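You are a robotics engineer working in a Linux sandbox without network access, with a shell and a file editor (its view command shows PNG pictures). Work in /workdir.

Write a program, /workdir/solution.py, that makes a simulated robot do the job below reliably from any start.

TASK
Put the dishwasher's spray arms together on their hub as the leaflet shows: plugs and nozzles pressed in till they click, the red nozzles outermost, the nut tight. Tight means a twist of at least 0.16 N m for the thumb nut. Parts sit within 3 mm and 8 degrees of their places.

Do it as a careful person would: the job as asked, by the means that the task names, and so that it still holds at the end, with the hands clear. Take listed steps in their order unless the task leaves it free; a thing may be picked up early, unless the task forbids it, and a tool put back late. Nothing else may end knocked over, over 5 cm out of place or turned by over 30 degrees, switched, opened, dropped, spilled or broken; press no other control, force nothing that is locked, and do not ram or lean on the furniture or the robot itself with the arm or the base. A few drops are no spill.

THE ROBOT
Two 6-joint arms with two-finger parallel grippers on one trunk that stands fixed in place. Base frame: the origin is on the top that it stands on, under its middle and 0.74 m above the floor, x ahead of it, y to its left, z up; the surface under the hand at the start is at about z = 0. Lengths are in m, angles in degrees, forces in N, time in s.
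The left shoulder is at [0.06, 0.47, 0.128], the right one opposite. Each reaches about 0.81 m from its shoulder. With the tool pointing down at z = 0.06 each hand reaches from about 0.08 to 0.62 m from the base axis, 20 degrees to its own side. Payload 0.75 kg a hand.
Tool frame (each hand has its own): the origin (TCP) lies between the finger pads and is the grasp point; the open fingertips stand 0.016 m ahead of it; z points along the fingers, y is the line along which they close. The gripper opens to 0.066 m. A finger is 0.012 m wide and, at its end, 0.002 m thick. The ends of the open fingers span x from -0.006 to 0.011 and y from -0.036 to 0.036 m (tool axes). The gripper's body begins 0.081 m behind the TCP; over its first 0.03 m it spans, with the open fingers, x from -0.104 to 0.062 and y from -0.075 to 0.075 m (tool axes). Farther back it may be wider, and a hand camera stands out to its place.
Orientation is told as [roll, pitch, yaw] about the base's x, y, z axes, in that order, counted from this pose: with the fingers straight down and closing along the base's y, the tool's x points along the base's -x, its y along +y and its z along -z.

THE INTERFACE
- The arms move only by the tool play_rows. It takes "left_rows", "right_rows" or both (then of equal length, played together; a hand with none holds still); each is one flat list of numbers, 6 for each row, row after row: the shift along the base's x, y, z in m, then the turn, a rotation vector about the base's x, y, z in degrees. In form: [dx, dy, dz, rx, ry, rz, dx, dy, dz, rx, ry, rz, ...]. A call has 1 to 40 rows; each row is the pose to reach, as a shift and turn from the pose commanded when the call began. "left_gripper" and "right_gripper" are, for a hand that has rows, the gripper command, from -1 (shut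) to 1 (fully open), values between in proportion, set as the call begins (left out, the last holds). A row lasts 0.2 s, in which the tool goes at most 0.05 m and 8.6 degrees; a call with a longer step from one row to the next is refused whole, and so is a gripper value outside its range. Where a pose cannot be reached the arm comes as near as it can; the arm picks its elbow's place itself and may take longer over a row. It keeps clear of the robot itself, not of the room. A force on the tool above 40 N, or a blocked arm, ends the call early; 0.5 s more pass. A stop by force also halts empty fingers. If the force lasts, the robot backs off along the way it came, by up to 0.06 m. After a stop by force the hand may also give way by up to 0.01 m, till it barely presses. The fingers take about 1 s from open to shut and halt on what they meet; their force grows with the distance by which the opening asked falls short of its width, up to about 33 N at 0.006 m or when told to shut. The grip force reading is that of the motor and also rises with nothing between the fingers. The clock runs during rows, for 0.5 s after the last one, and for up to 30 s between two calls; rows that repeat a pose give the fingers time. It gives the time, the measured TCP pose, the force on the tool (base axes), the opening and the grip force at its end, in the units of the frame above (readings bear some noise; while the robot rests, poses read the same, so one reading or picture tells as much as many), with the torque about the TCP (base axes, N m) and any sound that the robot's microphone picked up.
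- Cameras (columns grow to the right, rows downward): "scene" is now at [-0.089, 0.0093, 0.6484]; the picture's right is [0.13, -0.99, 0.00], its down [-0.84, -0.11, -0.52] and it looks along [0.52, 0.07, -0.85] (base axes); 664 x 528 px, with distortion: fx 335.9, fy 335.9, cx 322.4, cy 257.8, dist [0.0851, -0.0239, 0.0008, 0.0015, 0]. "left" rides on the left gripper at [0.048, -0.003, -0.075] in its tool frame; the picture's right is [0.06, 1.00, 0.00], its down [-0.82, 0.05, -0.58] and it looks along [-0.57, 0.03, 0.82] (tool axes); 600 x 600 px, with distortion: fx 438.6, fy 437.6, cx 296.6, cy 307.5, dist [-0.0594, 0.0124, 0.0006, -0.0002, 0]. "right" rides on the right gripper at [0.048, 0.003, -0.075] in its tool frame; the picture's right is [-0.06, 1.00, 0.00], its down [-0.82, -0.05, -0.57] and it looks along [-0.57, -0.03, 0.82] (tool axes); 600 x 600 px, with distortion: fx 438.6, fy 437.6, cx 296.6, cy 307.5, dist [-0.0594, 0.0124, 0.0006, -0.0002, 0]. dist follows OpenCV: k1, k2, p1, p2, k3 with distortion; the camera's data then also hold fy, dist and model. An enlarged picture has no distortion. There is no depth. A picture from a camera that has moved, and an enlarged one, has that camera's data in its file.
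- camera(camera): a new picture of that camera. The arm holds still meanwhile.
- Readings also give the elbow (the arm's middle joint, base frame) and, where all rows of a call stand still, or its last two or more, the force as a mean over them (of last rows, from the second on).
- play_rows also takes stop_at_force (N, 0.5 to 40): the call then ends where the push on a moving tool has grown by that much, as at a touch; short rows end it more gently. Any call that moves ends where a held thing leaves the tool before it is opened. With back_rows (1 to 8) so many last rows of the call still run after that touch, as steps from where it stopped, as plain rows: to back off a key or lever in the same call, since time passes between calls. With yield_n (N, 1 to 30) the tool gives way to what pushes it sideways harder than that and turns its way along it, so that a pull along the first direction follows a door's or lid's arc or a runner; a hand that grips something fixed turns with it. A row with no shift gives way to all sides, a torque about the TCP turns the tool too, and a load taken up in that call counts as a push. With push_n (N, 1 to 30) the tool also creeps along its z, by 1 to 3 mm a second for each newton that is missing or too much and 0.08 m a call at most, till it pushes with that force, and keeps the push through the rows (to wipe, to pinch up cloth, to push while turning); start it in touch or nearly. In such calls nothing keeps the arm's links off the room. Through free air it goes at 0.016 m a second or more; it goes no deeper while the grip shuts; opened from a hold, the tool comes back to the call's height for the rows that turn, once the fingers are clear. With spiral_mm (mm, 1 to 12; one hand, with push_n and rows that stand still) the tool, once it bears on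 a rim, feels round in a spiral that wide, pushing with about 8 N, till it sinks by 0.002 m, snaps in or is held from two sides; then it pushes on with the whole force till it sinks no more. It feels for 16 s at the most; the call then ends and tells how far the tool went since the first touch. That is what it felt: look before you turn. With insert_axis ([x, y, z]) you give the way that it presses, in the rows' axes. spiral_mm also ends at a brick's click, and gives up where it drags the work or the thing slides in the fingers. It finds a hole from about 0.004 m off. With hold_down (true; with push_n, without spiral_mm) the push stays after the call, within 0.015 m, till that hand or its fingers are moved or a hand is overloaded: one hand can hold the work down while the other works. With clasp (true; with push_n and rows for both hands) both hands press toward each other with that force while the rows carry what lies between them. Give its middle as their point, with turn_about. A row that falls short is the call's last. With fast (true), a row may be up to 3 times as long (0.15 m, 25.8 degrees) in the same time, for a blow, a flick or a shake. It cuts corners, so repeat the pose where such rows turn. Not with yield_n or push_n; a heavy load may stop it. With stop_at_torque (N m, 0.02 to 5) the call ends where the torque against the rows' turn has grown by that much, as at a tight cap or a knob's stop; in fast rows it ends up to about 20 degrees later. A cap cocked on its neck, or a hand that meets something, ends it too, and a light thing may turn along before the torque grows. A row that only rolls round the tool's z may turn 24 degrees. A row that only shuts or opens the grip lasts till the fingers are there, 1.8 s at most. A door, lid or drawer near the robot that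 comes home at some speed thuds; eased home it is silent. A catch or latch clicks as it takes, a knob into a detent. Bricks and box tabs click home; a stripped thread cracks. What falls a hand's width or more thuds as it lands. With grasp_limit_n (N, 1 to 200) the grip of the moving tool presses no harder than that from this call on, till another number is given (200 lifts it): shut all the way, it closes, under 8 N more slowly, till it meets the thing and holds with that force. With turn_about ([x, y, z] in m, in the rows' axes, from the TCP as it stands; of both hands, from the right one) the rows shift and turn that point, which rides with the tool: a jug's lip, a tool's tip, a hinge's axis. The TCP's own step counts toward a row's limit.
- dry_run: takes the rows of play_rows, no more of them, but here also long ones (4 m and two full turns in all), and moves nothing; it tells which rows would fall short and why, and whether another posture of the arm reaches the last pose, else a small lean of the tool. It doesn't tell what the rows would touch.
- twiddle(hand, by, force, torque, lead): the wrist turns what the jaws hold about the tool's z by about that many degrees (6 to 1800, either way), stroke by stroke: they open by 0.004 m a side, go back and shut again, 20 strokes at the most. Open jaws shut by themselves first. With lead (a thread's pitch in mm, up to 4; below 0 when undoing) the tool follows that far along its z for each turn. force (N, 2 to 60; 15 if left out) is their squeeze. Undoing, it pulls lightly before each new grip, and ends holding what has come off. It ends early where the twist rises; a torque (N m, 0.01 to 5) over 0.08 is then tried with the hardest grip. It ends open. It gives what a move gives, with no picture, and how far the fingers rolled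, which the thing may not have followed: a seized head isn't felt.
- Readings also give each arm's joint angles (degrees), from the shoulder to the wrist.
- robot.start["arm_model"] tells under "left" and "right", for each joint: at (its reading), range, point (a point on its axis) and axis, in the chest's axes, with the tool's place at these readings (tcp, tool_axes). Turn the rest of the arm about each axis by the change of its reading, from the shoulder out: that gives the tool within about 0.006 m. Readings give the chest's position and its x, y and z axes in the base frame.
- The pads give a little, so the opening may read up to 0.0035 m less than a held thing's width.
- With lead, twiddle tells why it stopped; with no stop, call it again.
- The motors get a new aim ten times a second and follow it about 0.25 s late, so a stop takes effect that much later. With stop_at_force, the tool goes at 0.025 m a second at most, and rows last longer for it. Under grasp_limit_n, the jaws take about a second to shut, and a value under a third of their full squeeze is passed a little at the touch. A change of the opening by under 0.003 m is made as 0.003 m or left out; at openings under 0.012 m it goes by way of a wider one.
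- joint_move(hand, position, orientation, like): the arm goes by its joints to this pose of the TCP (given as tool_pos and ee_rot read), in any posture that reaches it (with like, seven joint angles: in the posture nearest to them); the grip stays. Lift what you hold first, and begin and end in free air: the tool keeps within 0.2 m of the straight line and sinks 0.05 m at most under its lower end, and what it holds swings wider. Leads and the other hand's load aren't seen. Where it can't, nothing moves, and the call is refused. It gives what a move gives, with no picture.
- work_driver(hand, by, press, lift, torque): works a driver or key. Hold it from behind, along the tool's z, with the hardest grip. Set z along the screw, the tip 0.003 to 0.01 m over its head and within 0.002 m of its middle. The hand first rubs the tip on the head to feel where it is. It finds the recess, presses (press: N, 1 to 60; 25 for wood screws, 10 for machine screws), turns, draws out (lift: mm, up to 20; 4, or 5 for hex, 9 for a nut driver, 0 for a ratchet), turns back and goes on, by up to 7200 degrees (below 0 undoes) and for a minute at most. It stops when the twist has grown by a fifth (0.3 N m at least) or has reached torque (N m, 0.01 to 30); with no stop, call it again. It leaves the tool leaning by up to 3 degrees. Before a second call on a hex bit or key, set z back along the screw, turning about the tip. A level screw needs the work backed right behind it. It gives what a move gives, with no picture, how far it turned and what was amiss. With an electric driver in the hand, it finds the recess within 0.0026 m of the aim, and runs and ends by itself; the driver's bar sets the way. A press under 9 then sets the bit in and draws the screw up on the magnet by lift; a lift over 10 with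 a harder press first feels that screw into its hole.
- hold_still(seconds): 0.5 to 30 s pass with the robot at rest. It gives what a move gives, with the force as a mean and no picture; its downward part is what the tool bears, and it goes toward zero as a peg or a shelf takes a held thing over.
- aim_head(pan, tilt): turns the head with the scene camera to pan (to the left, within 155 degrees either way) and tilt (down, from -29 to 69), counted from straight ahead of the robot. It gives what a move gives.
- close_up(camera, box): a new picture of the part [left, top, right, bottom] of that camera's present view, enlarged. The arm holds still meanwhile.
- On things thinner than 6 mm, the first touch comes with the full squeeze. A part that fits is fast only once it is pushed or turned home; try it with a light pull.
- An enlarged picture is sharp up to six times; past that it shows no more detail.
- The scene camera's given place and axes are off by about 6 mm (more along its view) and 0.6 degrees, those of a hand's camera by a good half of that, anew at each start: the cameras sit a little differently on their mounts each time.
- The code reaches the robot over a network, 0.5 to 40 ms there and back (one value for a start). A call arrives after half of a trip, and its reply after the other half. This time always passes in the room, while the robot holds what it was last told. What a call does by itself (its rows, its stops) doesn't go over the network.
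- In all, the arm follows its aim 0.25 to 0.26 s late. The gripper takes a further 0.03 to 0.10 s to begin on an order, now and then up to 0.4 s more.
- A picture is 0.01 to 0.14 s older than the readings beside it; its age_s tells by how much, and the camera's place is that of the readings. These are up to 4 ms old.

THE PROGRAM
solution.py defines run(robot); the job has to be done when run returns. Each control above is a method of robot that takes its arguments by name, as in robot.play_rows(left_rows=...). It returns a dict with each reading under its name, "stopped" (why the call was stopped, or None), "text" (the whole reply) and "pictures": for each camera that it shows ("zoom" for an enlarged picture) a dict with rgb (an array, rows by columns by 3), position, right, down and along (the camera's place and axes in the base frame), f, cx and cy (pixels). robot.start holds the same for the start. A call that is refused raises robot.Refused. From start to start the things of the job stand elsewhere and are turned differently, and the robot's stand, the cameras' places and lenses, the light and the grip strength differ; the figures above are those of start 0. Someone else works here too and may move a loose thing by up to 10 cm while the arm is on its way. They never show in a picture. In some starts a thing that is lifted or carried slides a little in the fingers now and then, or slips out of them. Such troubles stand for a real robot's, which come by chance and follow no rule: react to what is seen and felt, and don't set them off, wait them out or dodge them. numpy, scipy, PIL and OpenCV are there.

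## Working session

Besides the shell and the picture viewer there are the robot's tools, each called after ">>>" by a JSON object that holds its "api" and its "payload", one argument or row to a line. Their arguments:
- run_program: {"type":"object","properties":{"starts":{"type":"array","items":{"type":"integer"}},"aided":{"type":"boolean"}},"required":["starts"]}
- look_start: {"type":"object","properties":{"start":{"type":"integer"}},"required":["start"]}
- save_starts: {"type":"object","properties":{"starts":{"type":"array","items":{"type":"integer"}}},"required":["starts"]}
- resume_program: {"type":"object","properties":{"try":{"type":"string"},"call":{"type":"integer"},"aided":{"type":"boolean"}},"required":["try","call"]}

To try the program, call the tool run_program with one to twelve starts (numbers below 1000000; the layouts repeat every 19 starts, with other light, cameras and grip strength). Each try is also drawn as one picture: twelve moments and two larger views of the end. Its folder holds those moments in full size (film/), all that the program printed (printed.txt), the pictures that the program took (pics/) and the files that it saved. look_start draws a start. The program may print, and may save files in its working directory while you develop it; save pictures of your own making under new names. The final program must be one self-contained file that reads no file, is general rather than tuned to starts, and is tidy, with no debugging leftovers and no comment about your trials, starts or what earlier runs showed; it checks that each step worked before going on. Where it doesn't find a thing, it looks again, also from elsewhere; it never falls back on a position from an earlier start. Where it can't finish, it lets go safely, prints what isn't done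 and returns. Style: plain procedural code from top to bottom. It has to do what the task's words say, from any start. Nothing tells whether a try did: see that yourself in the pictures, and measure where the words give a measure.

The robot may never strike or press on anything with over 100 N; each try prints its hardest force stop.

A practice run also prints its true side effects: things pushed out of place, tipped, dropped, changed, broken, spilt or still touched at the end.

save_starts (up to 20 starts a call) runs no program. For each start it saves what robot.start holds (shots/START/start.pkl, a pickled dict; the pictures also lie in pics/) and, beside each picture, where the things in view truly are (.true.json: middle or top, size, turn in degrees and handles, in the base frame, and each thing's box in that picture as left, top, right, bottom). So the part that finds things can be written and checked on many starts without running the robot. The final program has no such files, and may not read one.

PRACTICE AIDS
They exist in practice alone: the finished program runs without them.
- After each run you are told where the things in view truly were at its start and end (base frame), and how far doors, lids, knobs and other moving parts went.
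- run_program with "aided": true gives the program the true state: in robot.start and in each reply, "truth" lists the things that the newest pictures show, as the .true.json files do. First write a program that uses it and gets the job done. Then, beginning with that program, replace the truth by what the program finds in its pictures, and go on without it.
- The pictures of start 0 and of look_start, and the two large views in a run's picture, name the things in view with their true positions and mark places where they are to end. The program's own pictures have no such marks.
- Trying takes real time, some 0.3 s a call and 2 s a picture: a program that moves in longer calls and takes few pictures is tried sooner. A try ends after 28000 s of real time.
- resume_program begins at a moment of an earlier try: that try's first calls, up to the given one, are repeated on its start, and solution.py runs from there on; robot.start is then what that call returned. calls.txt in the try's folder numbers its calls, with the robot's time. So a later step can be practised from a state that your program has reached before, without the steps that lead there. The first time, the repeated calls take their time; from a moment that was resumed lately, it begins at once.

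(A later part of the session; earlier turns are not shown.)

View /tmp/a.png

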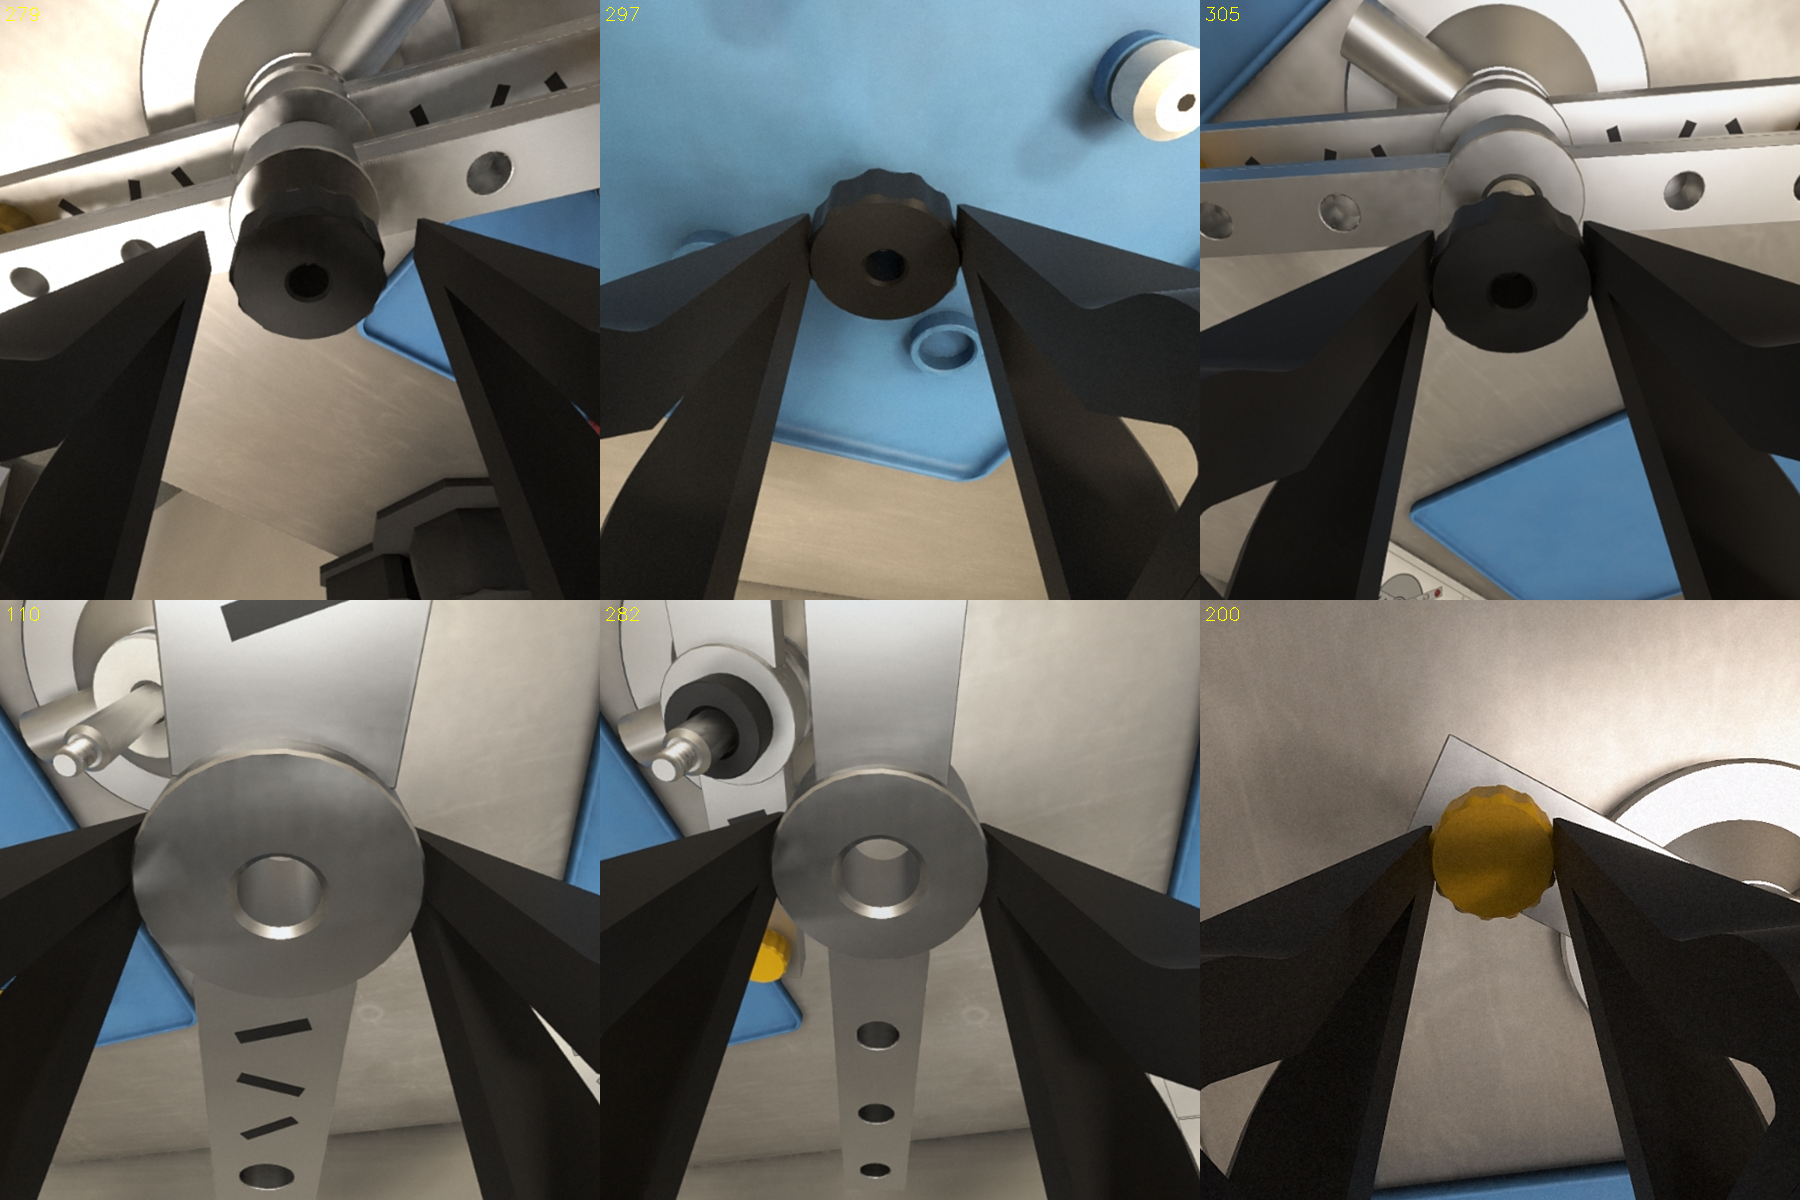

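```bash
cd /workdir; ls; ls src; wc -l src/*.py; cat src/dev.sh
```

```text
__pycache__
dev
pics
runs
shots
solution.py
src
start0
a_base.py
b_shapes.py
c_see.py
d_arm.py
dev.sh
e_look.py
ed.py
f_plan.py
g_hands.py
h_job.py
lib.py
mk.sh
mkcp.py
old
t1.py
t10.py
t10b.py
t11.py
t12.py
t13.py
t14.py
t2.py
t3.py
t4.py
t5.py
t6.py
t7.py
t8.py
t9.py
v.py
x_collect.py
x_collect2.py
x_dev.py
x_e1.py
x_e2.py
x_e3.py
x_main.py
    64 src/a_base.py
   106 src/b_shapes.py
   203 src/c_see.py
   273 src/d_arm.py
   265 src/e_look.py
     9 src/ed.py
   148 src/f_plan.py
   223 src/g_hands.py
   266 src/h_job.py
    62 src/lib.py
     7 src/mkcp.py
    10 src/t1.py
    75 src/t10.py
    80 src/t10b.py
    17 src/t11.py
    19 src/t12.py
    23 src/t13.py
    32 src/t14.py
    23 src/t2.py
    14 src/t3.py
    12 src/t4.py
    19 src/t5.py
    20 src/t6.py
    16 src/t7.py
    17 src/t8.py
    13 src/t9.py
    16 src/v.py
    32 src/x_collect.py
    33 src/x_collect2.py
    48 src/x_dev.py
    16 src/x_e1.py
    21 src/x_e2.py
    16 src/x_e3.py
     9 src/x_main.py
  2207 total
./mk.sh a_base.py b_shapes.py c_see.py d_arm.py e_look.py f_plan.py g_hands.py h_job.py x_dev.py x_main.py
```

```bash
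cd /workdir/src; cat a_base.py b_shapes.py c_see.py
```

```text
"""Put the dishwasher's spray arms together on their hub.

Lengths are in mm, angles in degrees and poses are 4 x 4 matrices in the base frame.
"""
from contextlib import suppress

import cv2
import numpy as np
from numpy.linalg import inv, norm
from scipy.optimize import least_squares
from scipy.spatial import KDTree
from scipy.spatial.transform import Rotation


class Trouble(Exception):
    """A step did not come out as it should."""


job = {}
arms = {}
things = []


# ---------------------------------------------------------------- geometry

def turn(x=0.0, y=0.0, z=0.0):
    return cv2.Rodrigues(np.radians([x, y, z]))[0]


def pose(place=(0, 0, 0), axes=np.eye(3)):
    T = np.eye(4)
    T[:3, :3], T[:3, 3] = axes, place
    return T


def nudge(change):
    return pose(change[:3], turn(*change[3:]))


def change_of(T):
    """The shift and rotation vector of a pose that is well short of a half turn."""
    axis = (T[[2, 0, 1], [1, 2, 0]] - T[[1, 2, 0], [2, 0, 1]]) / 2
    angle = np.arctan2(norm(axis), (T[0, 0] + T[1, 1] + T[2, 2] - 1) / 2)
    return np.concatenate([T[:3, 3], axis * np.degrees(angle) / max(norm(axis), 1e-12)])


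def apply(T, points):
    return np.asarray(points, float) @ T[:3, :3].T + T[:3, 3]


def raised(T, height):
    return pose((0, 0, height)) @ T


def heading(vector):
    return np.degrees(np.arctan2(vector[1], vector[0]))


def wrap(angle, period=360):
    return (angle + period / 2) % period - period / 2


def tilt_of(T):
    return np.degrees(np.arccos(np.clip(T[2, 2], -1, 1)))


# ---------------------------------------------------------------- what the parts look like

def make_shape(profile, rims=(), circles=(), faces=(), boxes=(), **facts):
    """A part that stands on its origin: a turned profile of (radius, height), more circles on
    its axis (rims) or elsewhere, flat outlines (faces) and solid boxes."""
    points, tangents = [], []
    for x, z, radius in [*[(0, z, radius) for radius, z in [*profile, *rims]], *circles]:
        ring = circle(1, count=int(np.clip(3 * radius, 12, 90)))
        points.append([x, 0, z] + radius * ring)
        tangents.append(np.cross([0, 0, 1], ring))
    for corners in faces:
        for a, b in zip(corners, np.roll(corners, 1, axis=0)):
            along, tangent = along_line(a, b)
            points.append(along)
            tangents.append(tangent)
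    cones = [(*a, *b) for a, b in zip(profile, profile[1:]) if b[1] > a[1]]
    radius, height = np.max(profile, axis=0)
    solids = [np.vstack([circle(r0, z0), circle(r1, z1)]) for r0, z0, r1, z1 in cones]
    solids += [np.array(np.meshgrid(*zip(low, high))).reshape(3, -1).T for low, high in boxes]
    return dict(points=np.vstack(points), tangents=np.vstack(tangents), cones=cones, boxes=boxes, solids=solids,
                radius=radius, height=height, step=np.clip(radius / 12, 1.5, 3)) | facts


def circle(radius, z=0, count=16):
    angles = np.linspace(0, 2 * np.pi, count, endpoint=False)
    return np.c_[radius * np.cos(angles), radius * np.sin(angles), np.full(count, z)]


def along_line(a, b):
    length = norm(b - a)
    count = int(np.clip(length / 1.5, 1, 60))
    parts = (np.arange(count)[:, None] + 0.5) / count
    return a + parts * (b - a), np.tile((b - a) / length, (count, 1))


def rectangle(length, width, x, z, angle=0):
    corners = np.array([[1, 1, 0], [-1, 1, 0], [-1, -1, 0], [1, -1, 0]]) * [length / 2, width / 2, 0]
    return apply(pose((x, 0, z), turn(z=angle)), corners)


def spray_arm(length, width, top, boss, holes, hole_radius, slots=(), **facts):
    return make_shape(
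        [(boss[0], 0.4), boss], [(8.7, boss[1])],
        circles=[(side * x, top, hole_radius) for x in holes for side in (1, -1)],
        faces=[rectangle(length, width, 0, top)]
        + [rectangle(4, 18, side * x, top + 0.5, angle) for x, angle in slots for side in (1, -1)],
        boxes=[((-length / 2, -width / 2, 5), (length / 2, width / 2, top))],
        boss=make_shape([(boss[0], 0), boss], [(8.7, boss[1])], colour="steel", grip=boss[1]),
        colour="steel", zone="left", **facts)


def push_fit(stem, head, rims=(), **facts):
    """A plug or nozzle, and its head alone, which is all that shows while it stands in a hole."""
    return make_shape(stem + head, rims, head=make_shape(head, rims, **facts), stem=head[0][1], zone="right", **facts)


def finger_corners(width, side):
    corners = np.array([[-25.25, 6.5, -50], [-1.7, 0.07, 16.33], [8.36, 0.07, 16.06],
                        [8.36, 1.6, 16.06], [21.3, 31.4, -50]])
    return (corners + [0, width / 2, 0]) * [1, side, 1]


def finger_shape(width):
    edges = [along_line(c[k], c[k + 1]) for c in (finger_corners(width, 1), finger_corners(width, -1))
             for k in (0, 1, 3)]
    return dict(points=np.vstack([e[0] for e in edges]), tangents=np.vstack([e[1] for e in edges]),
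                cones=[], boxes=[], radius=30, grip=0)


NOZZLE = [(3.7, 0), (5.1, 1.5), (5.1, 10.1)], [(8.47, 10.1), (8.47, 21.65), (5.53, 24.9)], [(1.45, 24.9)]
HUB_FOOT = [(75, 3), (75, 11.7), (73, 13.6), (49.9, 13.6), (25.65, 29.2), (25.65, 49)]
SPINDLE = [(6.96, 49), (6.96, 128.6), (5.05, 130.8), (3.8, 130.8), (3.8, 143), (3, 144.8)]
SPINDLE_TOP = 145

# grip is the height of the middle of a grip on the part, tips that of the fingertips in it.
SHAPES = {
    "hub": make_shape(HUB_FOOT + SPINDLE, colour="steel", zone="middle", grip=0,
                      foot=make_shape(HUB_FOOT, colour="steel", zone="middle", grip=0)),
    "wide arm": spray_arm(280, 35.9, 21.8, (24.95, 27.7), [118], 9.15, [(42, 20), (64, -20), (86, 35)],
                          height=28, grip=15, tips=6),
    "narrow arm": spray_arm(270, 21.95, 18.8, (19.87, 21.66), [48, 84, 120], 5.28, height=22, grip=12, tips=4),
    "ring": make_shape([(23.9, 0.45), (23.9, 8.45)], [(7.25, 8.2)], colour="white", zone="left",
                       height=9, grip=5, tips=1.5, reversible=True),
    "spacer": make_shape([(15.86, 0.45), (15.86, 19.55)], [(8.68, 19.6)], colour="black", zone="left",
                         height=20, grip=10, tips=3, reversible=True),
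    "nut": make_shape([(11, 0), (11, 6.95), (16.65, 6.95), (16.65, 18)], [(4.3, 18)], colour="black", zone="right",
                      height=19, grip=12, tips=6.5),
    "plug": push_fit([(7.6, 0), (9, 1.5), (9, 10.9)], [(13.72, 10.9), (13.72, 22.26), (12.65, 23.9)],
                     colour="yellow", grip=17, tips=13),
    "red nozzle": push_fit(*NOZZLE, colour="red", grip=16.5, tips=12.5),
    "white nozzle": push_fit(*NOZZLE, colour="white", grip=16.5, tips=12.5),
}

# The leaflet's order: each part, what it goes on, and its place along and above that.
LEAFLET = [
    ("ring", "hub", 0, 49),
    ("wide arm", "hub", 0, 58),
    *[("plug", "wide arm", x, 10.9) for x in (118, -118)],
    ("spacer", "hub", 0, 86),
    ("narrow arm", "hub", 0, 106),
    ("nut", "hub", 0, 131),
    *[("white nozzle", "narrow arm", x, 8.7) for x in (48, -48, 84, -84)],
    *[("red nozzle", "narrow arm", x, 8.7) for x in (120, -120)],
]


# ---------------------------------------------------------------- finding shapes in pictures

def make_view(picture, T):
    """An undistorted picture with its camera's pose, a mask of its usable part and what stands in the way."""
    rgb = np.ascontiguousarray(picture["rgb"])
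    f = np.array([picture["f"], picture.get("fy", picture["f"])])
    centre = np.array([picture["cx"], picture["cy"]])
    if picture.get("dist") is not None:
        lens = np.array([[f[0], 0, centre[0]], [0, f[1], centre[1]], [0, 0, 1]])
        maps = cv2.initUndistortRectifyMap(lens, np.array(picture["dist"]), None, lens, rgb.shape[1::-1], cv2.CV_32FC1)
        rgb = cv2.remap(rgb, *maps, cv2.INTER_CUBIC, borderMode=cv2.BORDER_REPLICATE)
    free = np.zeros(rgb.shape[:2], np.uint8)
    free[4:-4, 4:-4] = 1
    return dict(rgb=rgb, f=f, centre=centre, T=T, free=free, others=[], maps={},
                soft=cv2.GaussianBlur(16 * np.sqrt(rgb.astype(np.float32) + 8), (0, 0), 0.8))


def covered(view, solids):
    """The view without what these convex clouds of points hide."""
    free = view["free"].copy()
    for points in solids:
        hull = cv2.convexHull(np.clip(project(view, points), -5000, 5000).astype(np.int32))
        cv2.fillConvexPoly(free, hull, 0)
        cv2.polylines(free, [hull], True, 0, int(view["f"][0] / 80))
    return dict(view, free=free)


def project(view, points):
    local = (points - view["T"][:3, 3]) @ view["T"][:3, :3]
    return local[..., :2] / np.maximum(local[..., 2:], 1) * view["f"] + view["centre"]


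def sample(image, pixels):
    """An image's values at these pixels; those outside take the nearest border's."""
    at = np.clip(pixels + 0.5, 0, np.array(image.shape[1::-1]) - 1).astype(int)
    return image[at[..., 1], at[..., 0]]


def hidden_by(shape, points, eye, margin=-0.15):
    """Which of its own points a shape hides from the eye."""
    ray = eye - points
    ray[np.abs(ray) < 1e-6] = 1e-6
    hidden = np.zeros(len(points), bool)
    for r0, z0, r1, z1 in shape["cones"]:
        ends = (np.array([[z0 - margin], [z1 + margin]]) - points[:, 2]) / ray[:, 2]
        first, last = np.maximum(ends.min(0), 0), np.minimum(ends.max(0), 1)
        slope = (r1 - r0) / (z1 - z0)
        radius = r0 + margin * np.hypot(1, slope) + slope * (points[:, 2] - z0)
        a = (ray[:, :2] ** 2).sum(1) - (slope * ray[:, 2]) ** 2
        b = (points[:, :2] * ray[:, :2]).sum(1) - radius * slope * ray[:, 2]
        c = (points[:, :2] ** 2).sum(1) - radius ** 2
        t = np.array([first, last, np.clip(-b / np.maximum(a, 1e-9), first, last)])
        hidden |= (first < last) & ((a * t * t + 2 * b * t + c).min(0) < 0)
    for low, high in shape["boxes"]:
        ends = (np.array([[low], [high]]) + [[[-margin]], [[margin]]] - points) / ray
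        hidden |= np.maximum(ends.min(0).max(1), 0) < np.minimum(ends.max(0).min(1), 1)
    return hidden


def outline(view, shape, T):
    """The shape's visible edge points, with their pixels and the edges' normals in the picture."""
    eye = apply(inv(T), view["T"][:3, 3])
    edges = [(shape["points"], shape["tangents"])]
    for r0, z0, r1, z1 in shape["cones"]:
        cosine = (r0 + (r1 - r0) / (z1 - z0) * (eye[2] - z0)) / max(norm(eye[:2]), 1e-6)
        for side in (1, -1) if abs(cosine) < 0.98 else ():
            out = turn(z=heading(eye) + side * np.degrees(np.arccos(cosine)))[:, 0]
            edges.append(along_line(r0 * out + [0, 0, z0], r1 * out + [0, 0, z1]))
    points, tangents = map(np.vstack, zip(*edges))
    seen = ~hidden_by(shape, points, eye)
    for other, place in view["others"]:
        seen &= ~hidden_by(other, apply(inv(place) @ T, points), apply(inv(place) @ T, eye))
    points, tangents = points[seen], tangents[seen]
    pixels = project(view, apply(T, points))
    along = project(view, apply(T, points + 0.1 * tangents)) - pixels
    normals = along[:, ::-1] * [1, -1] / np.maximum(norm(along, axis=1, keepdims=True), 1e-9)
    return points, pixels, normals


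def edges_across(view, pixels, normals, reach):
    """Offsets and strengths of the picture's edges on a line across each outline point."""
    steps = np.arange(-reach - 2, reach + 3, dtype=np.float32)
    lines = pixels[:, None] + steps[:, None] * normals[:, None]
    sideways = (normals[:, ::-1] * [1, -1])[:, None]
    profile = sum(cv2.remap(view["soft"], (lines + k * sideways).astype(np.float32), None, cv2.INTER_LINEAR,
                            borderMode=cv2.BORDER_REPLICATE) for k in (-1.5, 0, 1.5)) / 3
    slope = norm(profile[:, 2:] - profile[:, :-2], axis=2) / 2
    before, here, after = slope[:, :-2], slope[:, 1:-1], slope[:, 2:]
    offsets = steps[2:-2] + np.clip((before - after) / np.minimum(2 * (before - 2 * here + after), -1e-6), -0.5, 0.5)
    peaks = (here >= before) & (here > after) & (here > 2)
    return offsets, np.where(peaks, np.minimum(here / 25, 1) ** 0.7, 0)


def fit(view, shape, guess, spread, reaches=(8, 5, 3, 2)):
    """Pull a guessed pose onto the picture's edges. spread tells how far off it may be, along and
    about its own axes. Gives the pose, the share of its edges that were found, and their weight."""
    pivot = pose((0, 0, shape["grip"]))
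    T, trust = guess, 1 / np.square(spread)
    for reach in reaches:
        points, pixels, normals = outline(view, shape, T)
        free = sample(view["free"], pixels) > 0
        if free.sum() < 12:
            return dict(T=guess, share=0.0, count=0)
        points, pixels, normals = points[free], pixels[free], normals[free]
        offsets, strengths = edges_across(view, pixels, normals, reach)
        local = inv(view["T"]) @ T
        depth = apply(local, points)[:, 2:]
        pull = np.c_[normals * view["f"], -(normals * (pixels - view["centre"])).sum(1)] / depth @ local[:3, :3]
        J = np.c_[pull, np.radians(np.cross(points - pivot[:3, 3], pull))]
        back = change_of(inv(T @ pivot) @ guess @ pivot)
        step, rows = np.zeros(6), np.arange(len(J))
        for width in np.maximum(reach / 2 * 0.85 ** np.arange(6), 0.7):
            votes = strengths * np.exp(-0.5 * ((offsets - (J @ step)[:, None]) / width) ** 2)
            best = votes.argmax(1)
            weighted = J.T * votes[rows, best] / width ** 2
            step = np.linalg.solve(weighted @ J + np.diag(trust), weighted @ offsets[rows, best] + trust * back)
        T = T @ pivot @ nudge(step) @ inv(pivot)
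    found = (strengths[rows, best] > 0) & (np.abs(offsets[rows, best] - J @ step) < 1.2)
    return dict(T=T, share=found.mean(), count=found.sum(), weight=weighted @ J)


def edge_maps(view, shrink):
    """For eight directions, how much each pixel looks like an edge that faces that way."""
    if shrink not in view["maps"]:
        small = cv2.resize(view["soft"], None, fx=1 / shrink, fy=1 / shrink, interpolation=cv2.INTER_AREA)
        gx, gy = (cv2.Sobel(small, cv2.CV_32F, k, 1 - k) / 8 for k in (1, 0))
        xx, xy, yy = (cv2.transform(g, np.ones((1, 3))) for g in (gx * gx, gx * gy, gy * gy))
        strength = (xx + yy) / (xx + yy + 25)
        size = np.hypot(xx - yy, 2 * xy) + 1e-6
        maps = []
        for angle in np.arange(8, dtype=np.float32) * np.pi / 4:
            facing = 0.5 + ((xx - yy) * np.cos(angle) + 2 * xy * np.sin(angle)) / (2 * size)
            maps.append(cv2.GaussianBlur(strength * (facing * facing * facing - 0.3), (0, 0), 0.8))
        view["maps"][shrink] = np.array(maps)
    return view["maps"][shrink]


def colour_mask(view, colour):
    if colour not in view["maps"]:
        r, g, b = cv2.split(cv2.blur(view["rgb"], (3, 3)).astype(np.float32) + 4)
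        blue = (b > 1.3 * r) & (g > 1.1 * r)
        bright = np.maximum(r, b)
        yellow = (g > 1.5 * b) & (g > 0.55 * r)
        red = (r > 1.7 * g) & (r > 1.7 * b) & ~yellow
        plain = ~(yellow | red | (b > 1.45 * r))
        view["maps"].update(blue=blue, tray=blue & (g > 0.55 * np.percentile(g[blue], 75) if blue.any() else blue), yellow=yellow, red=red, black=(bright < 95) & ~red & (b - r < 38),
                            white=plain & (bright > 110), steel=plain)
    return view["maps"][colour]


def colour_share(view, shape, T, shifts):
    """How much of the shape's body has its colour or is out of sight, for each of these shifts of its pose."""
    body = circle(0.65 * shape["radius"], shape["grip"], 8)
    allowed = colour_mask(view, shape["colour"]) | (view["free"] == 0)
    return sample(allowed, project(view, apply(T, body) + shifts[:, None])).mean(1)


def edge_scores(view, shape, T, shifts):
    """How well the shape's edges meet the picture's, for each of these shifts of its pose."""
    middle = pose(shifts.mean(0)) @ T
    points, _, normals = outline(view, shape, middle)
    if len(points) < 12:
        return np.zeros(len(shifts))
    every = slice(None, None, len(points) // 150 + 1)
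    shrink = max(1, round(shape["step"] * view["f"][0] / norm((middle - view["T"])[:3, 3]) / 1.5))
    maps = edge_maps(view, shrink)
    pixels = project(view, apply(T, points[every]) + shifts[:, None])
    at = np.clip((pixels + 0.5) / shrink, 0, np.array(maps.shape[:0:-1]) - 1).astype(int)
    facing = np.round(heading(normals[every].T) / 22.5).astype(int) % 8
    free = sample(view["free"], pixels)
    return (maps[facing, at[..., 1], at[..., 0]] * free).mean(1) / np.maximum(free.mean(1), 0.6)


def grid(low, high, step):
    x, y = np.meshgrid(*[np.arange(a, b + step, step) for a, b in zip(low, high)])
    return np.c_[x.ravel(), y.ravel(), np.zeros(x.size)]


def search(view, shape, rests, places, count=1):
    """The likeliest poses, well apart, of a shape that lies in one of these ways at one of these places."""
    hits = []
    for number, T in enumerate(rests):
        if number == 0 or abs(T[2, 2] - rests[number - 1][2, 2]) > 0.1:
            shifts = places[colour_share(view, shape, T, places) > 0.45]
            corners = apply(T, shape["points"][::len(shape["points"]) // 20])
            shifts = shifts[sample(view["free"], project(view, corners + shifts[:, None])).mean(1) > 0.15]
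            tiles = (shifts - places.min(0)) // (0.25 * view["T"][2, 3]) @ [1, 1000, 0]
        for key in np.unique(tiles):
            some = shifts[tiles == key]
            scores = edge_scores(view, shape, T, some)
            hits += [(scores[k], pose(some[k]) @ T) for k in peaks(scores, some, shape, count)]
    middles = np.array([apply(T, [0, 0, shape["grip"]]) for _, T in hits])
    return [hits[k] for k in peaks(np.array([score for score, _ in hits]), middles, shape, count)]


def peaks(scores, places, shape, count):
    scores, best = scores.copy(), []
    while len(best) < count and len(scores) and scores.max() > 0.02:
        best.append(scores.argmax())
        scores[norm(places - places[best[-1]], axis=1) < 1.8 * shape["radius"]] = 0
    return best
```

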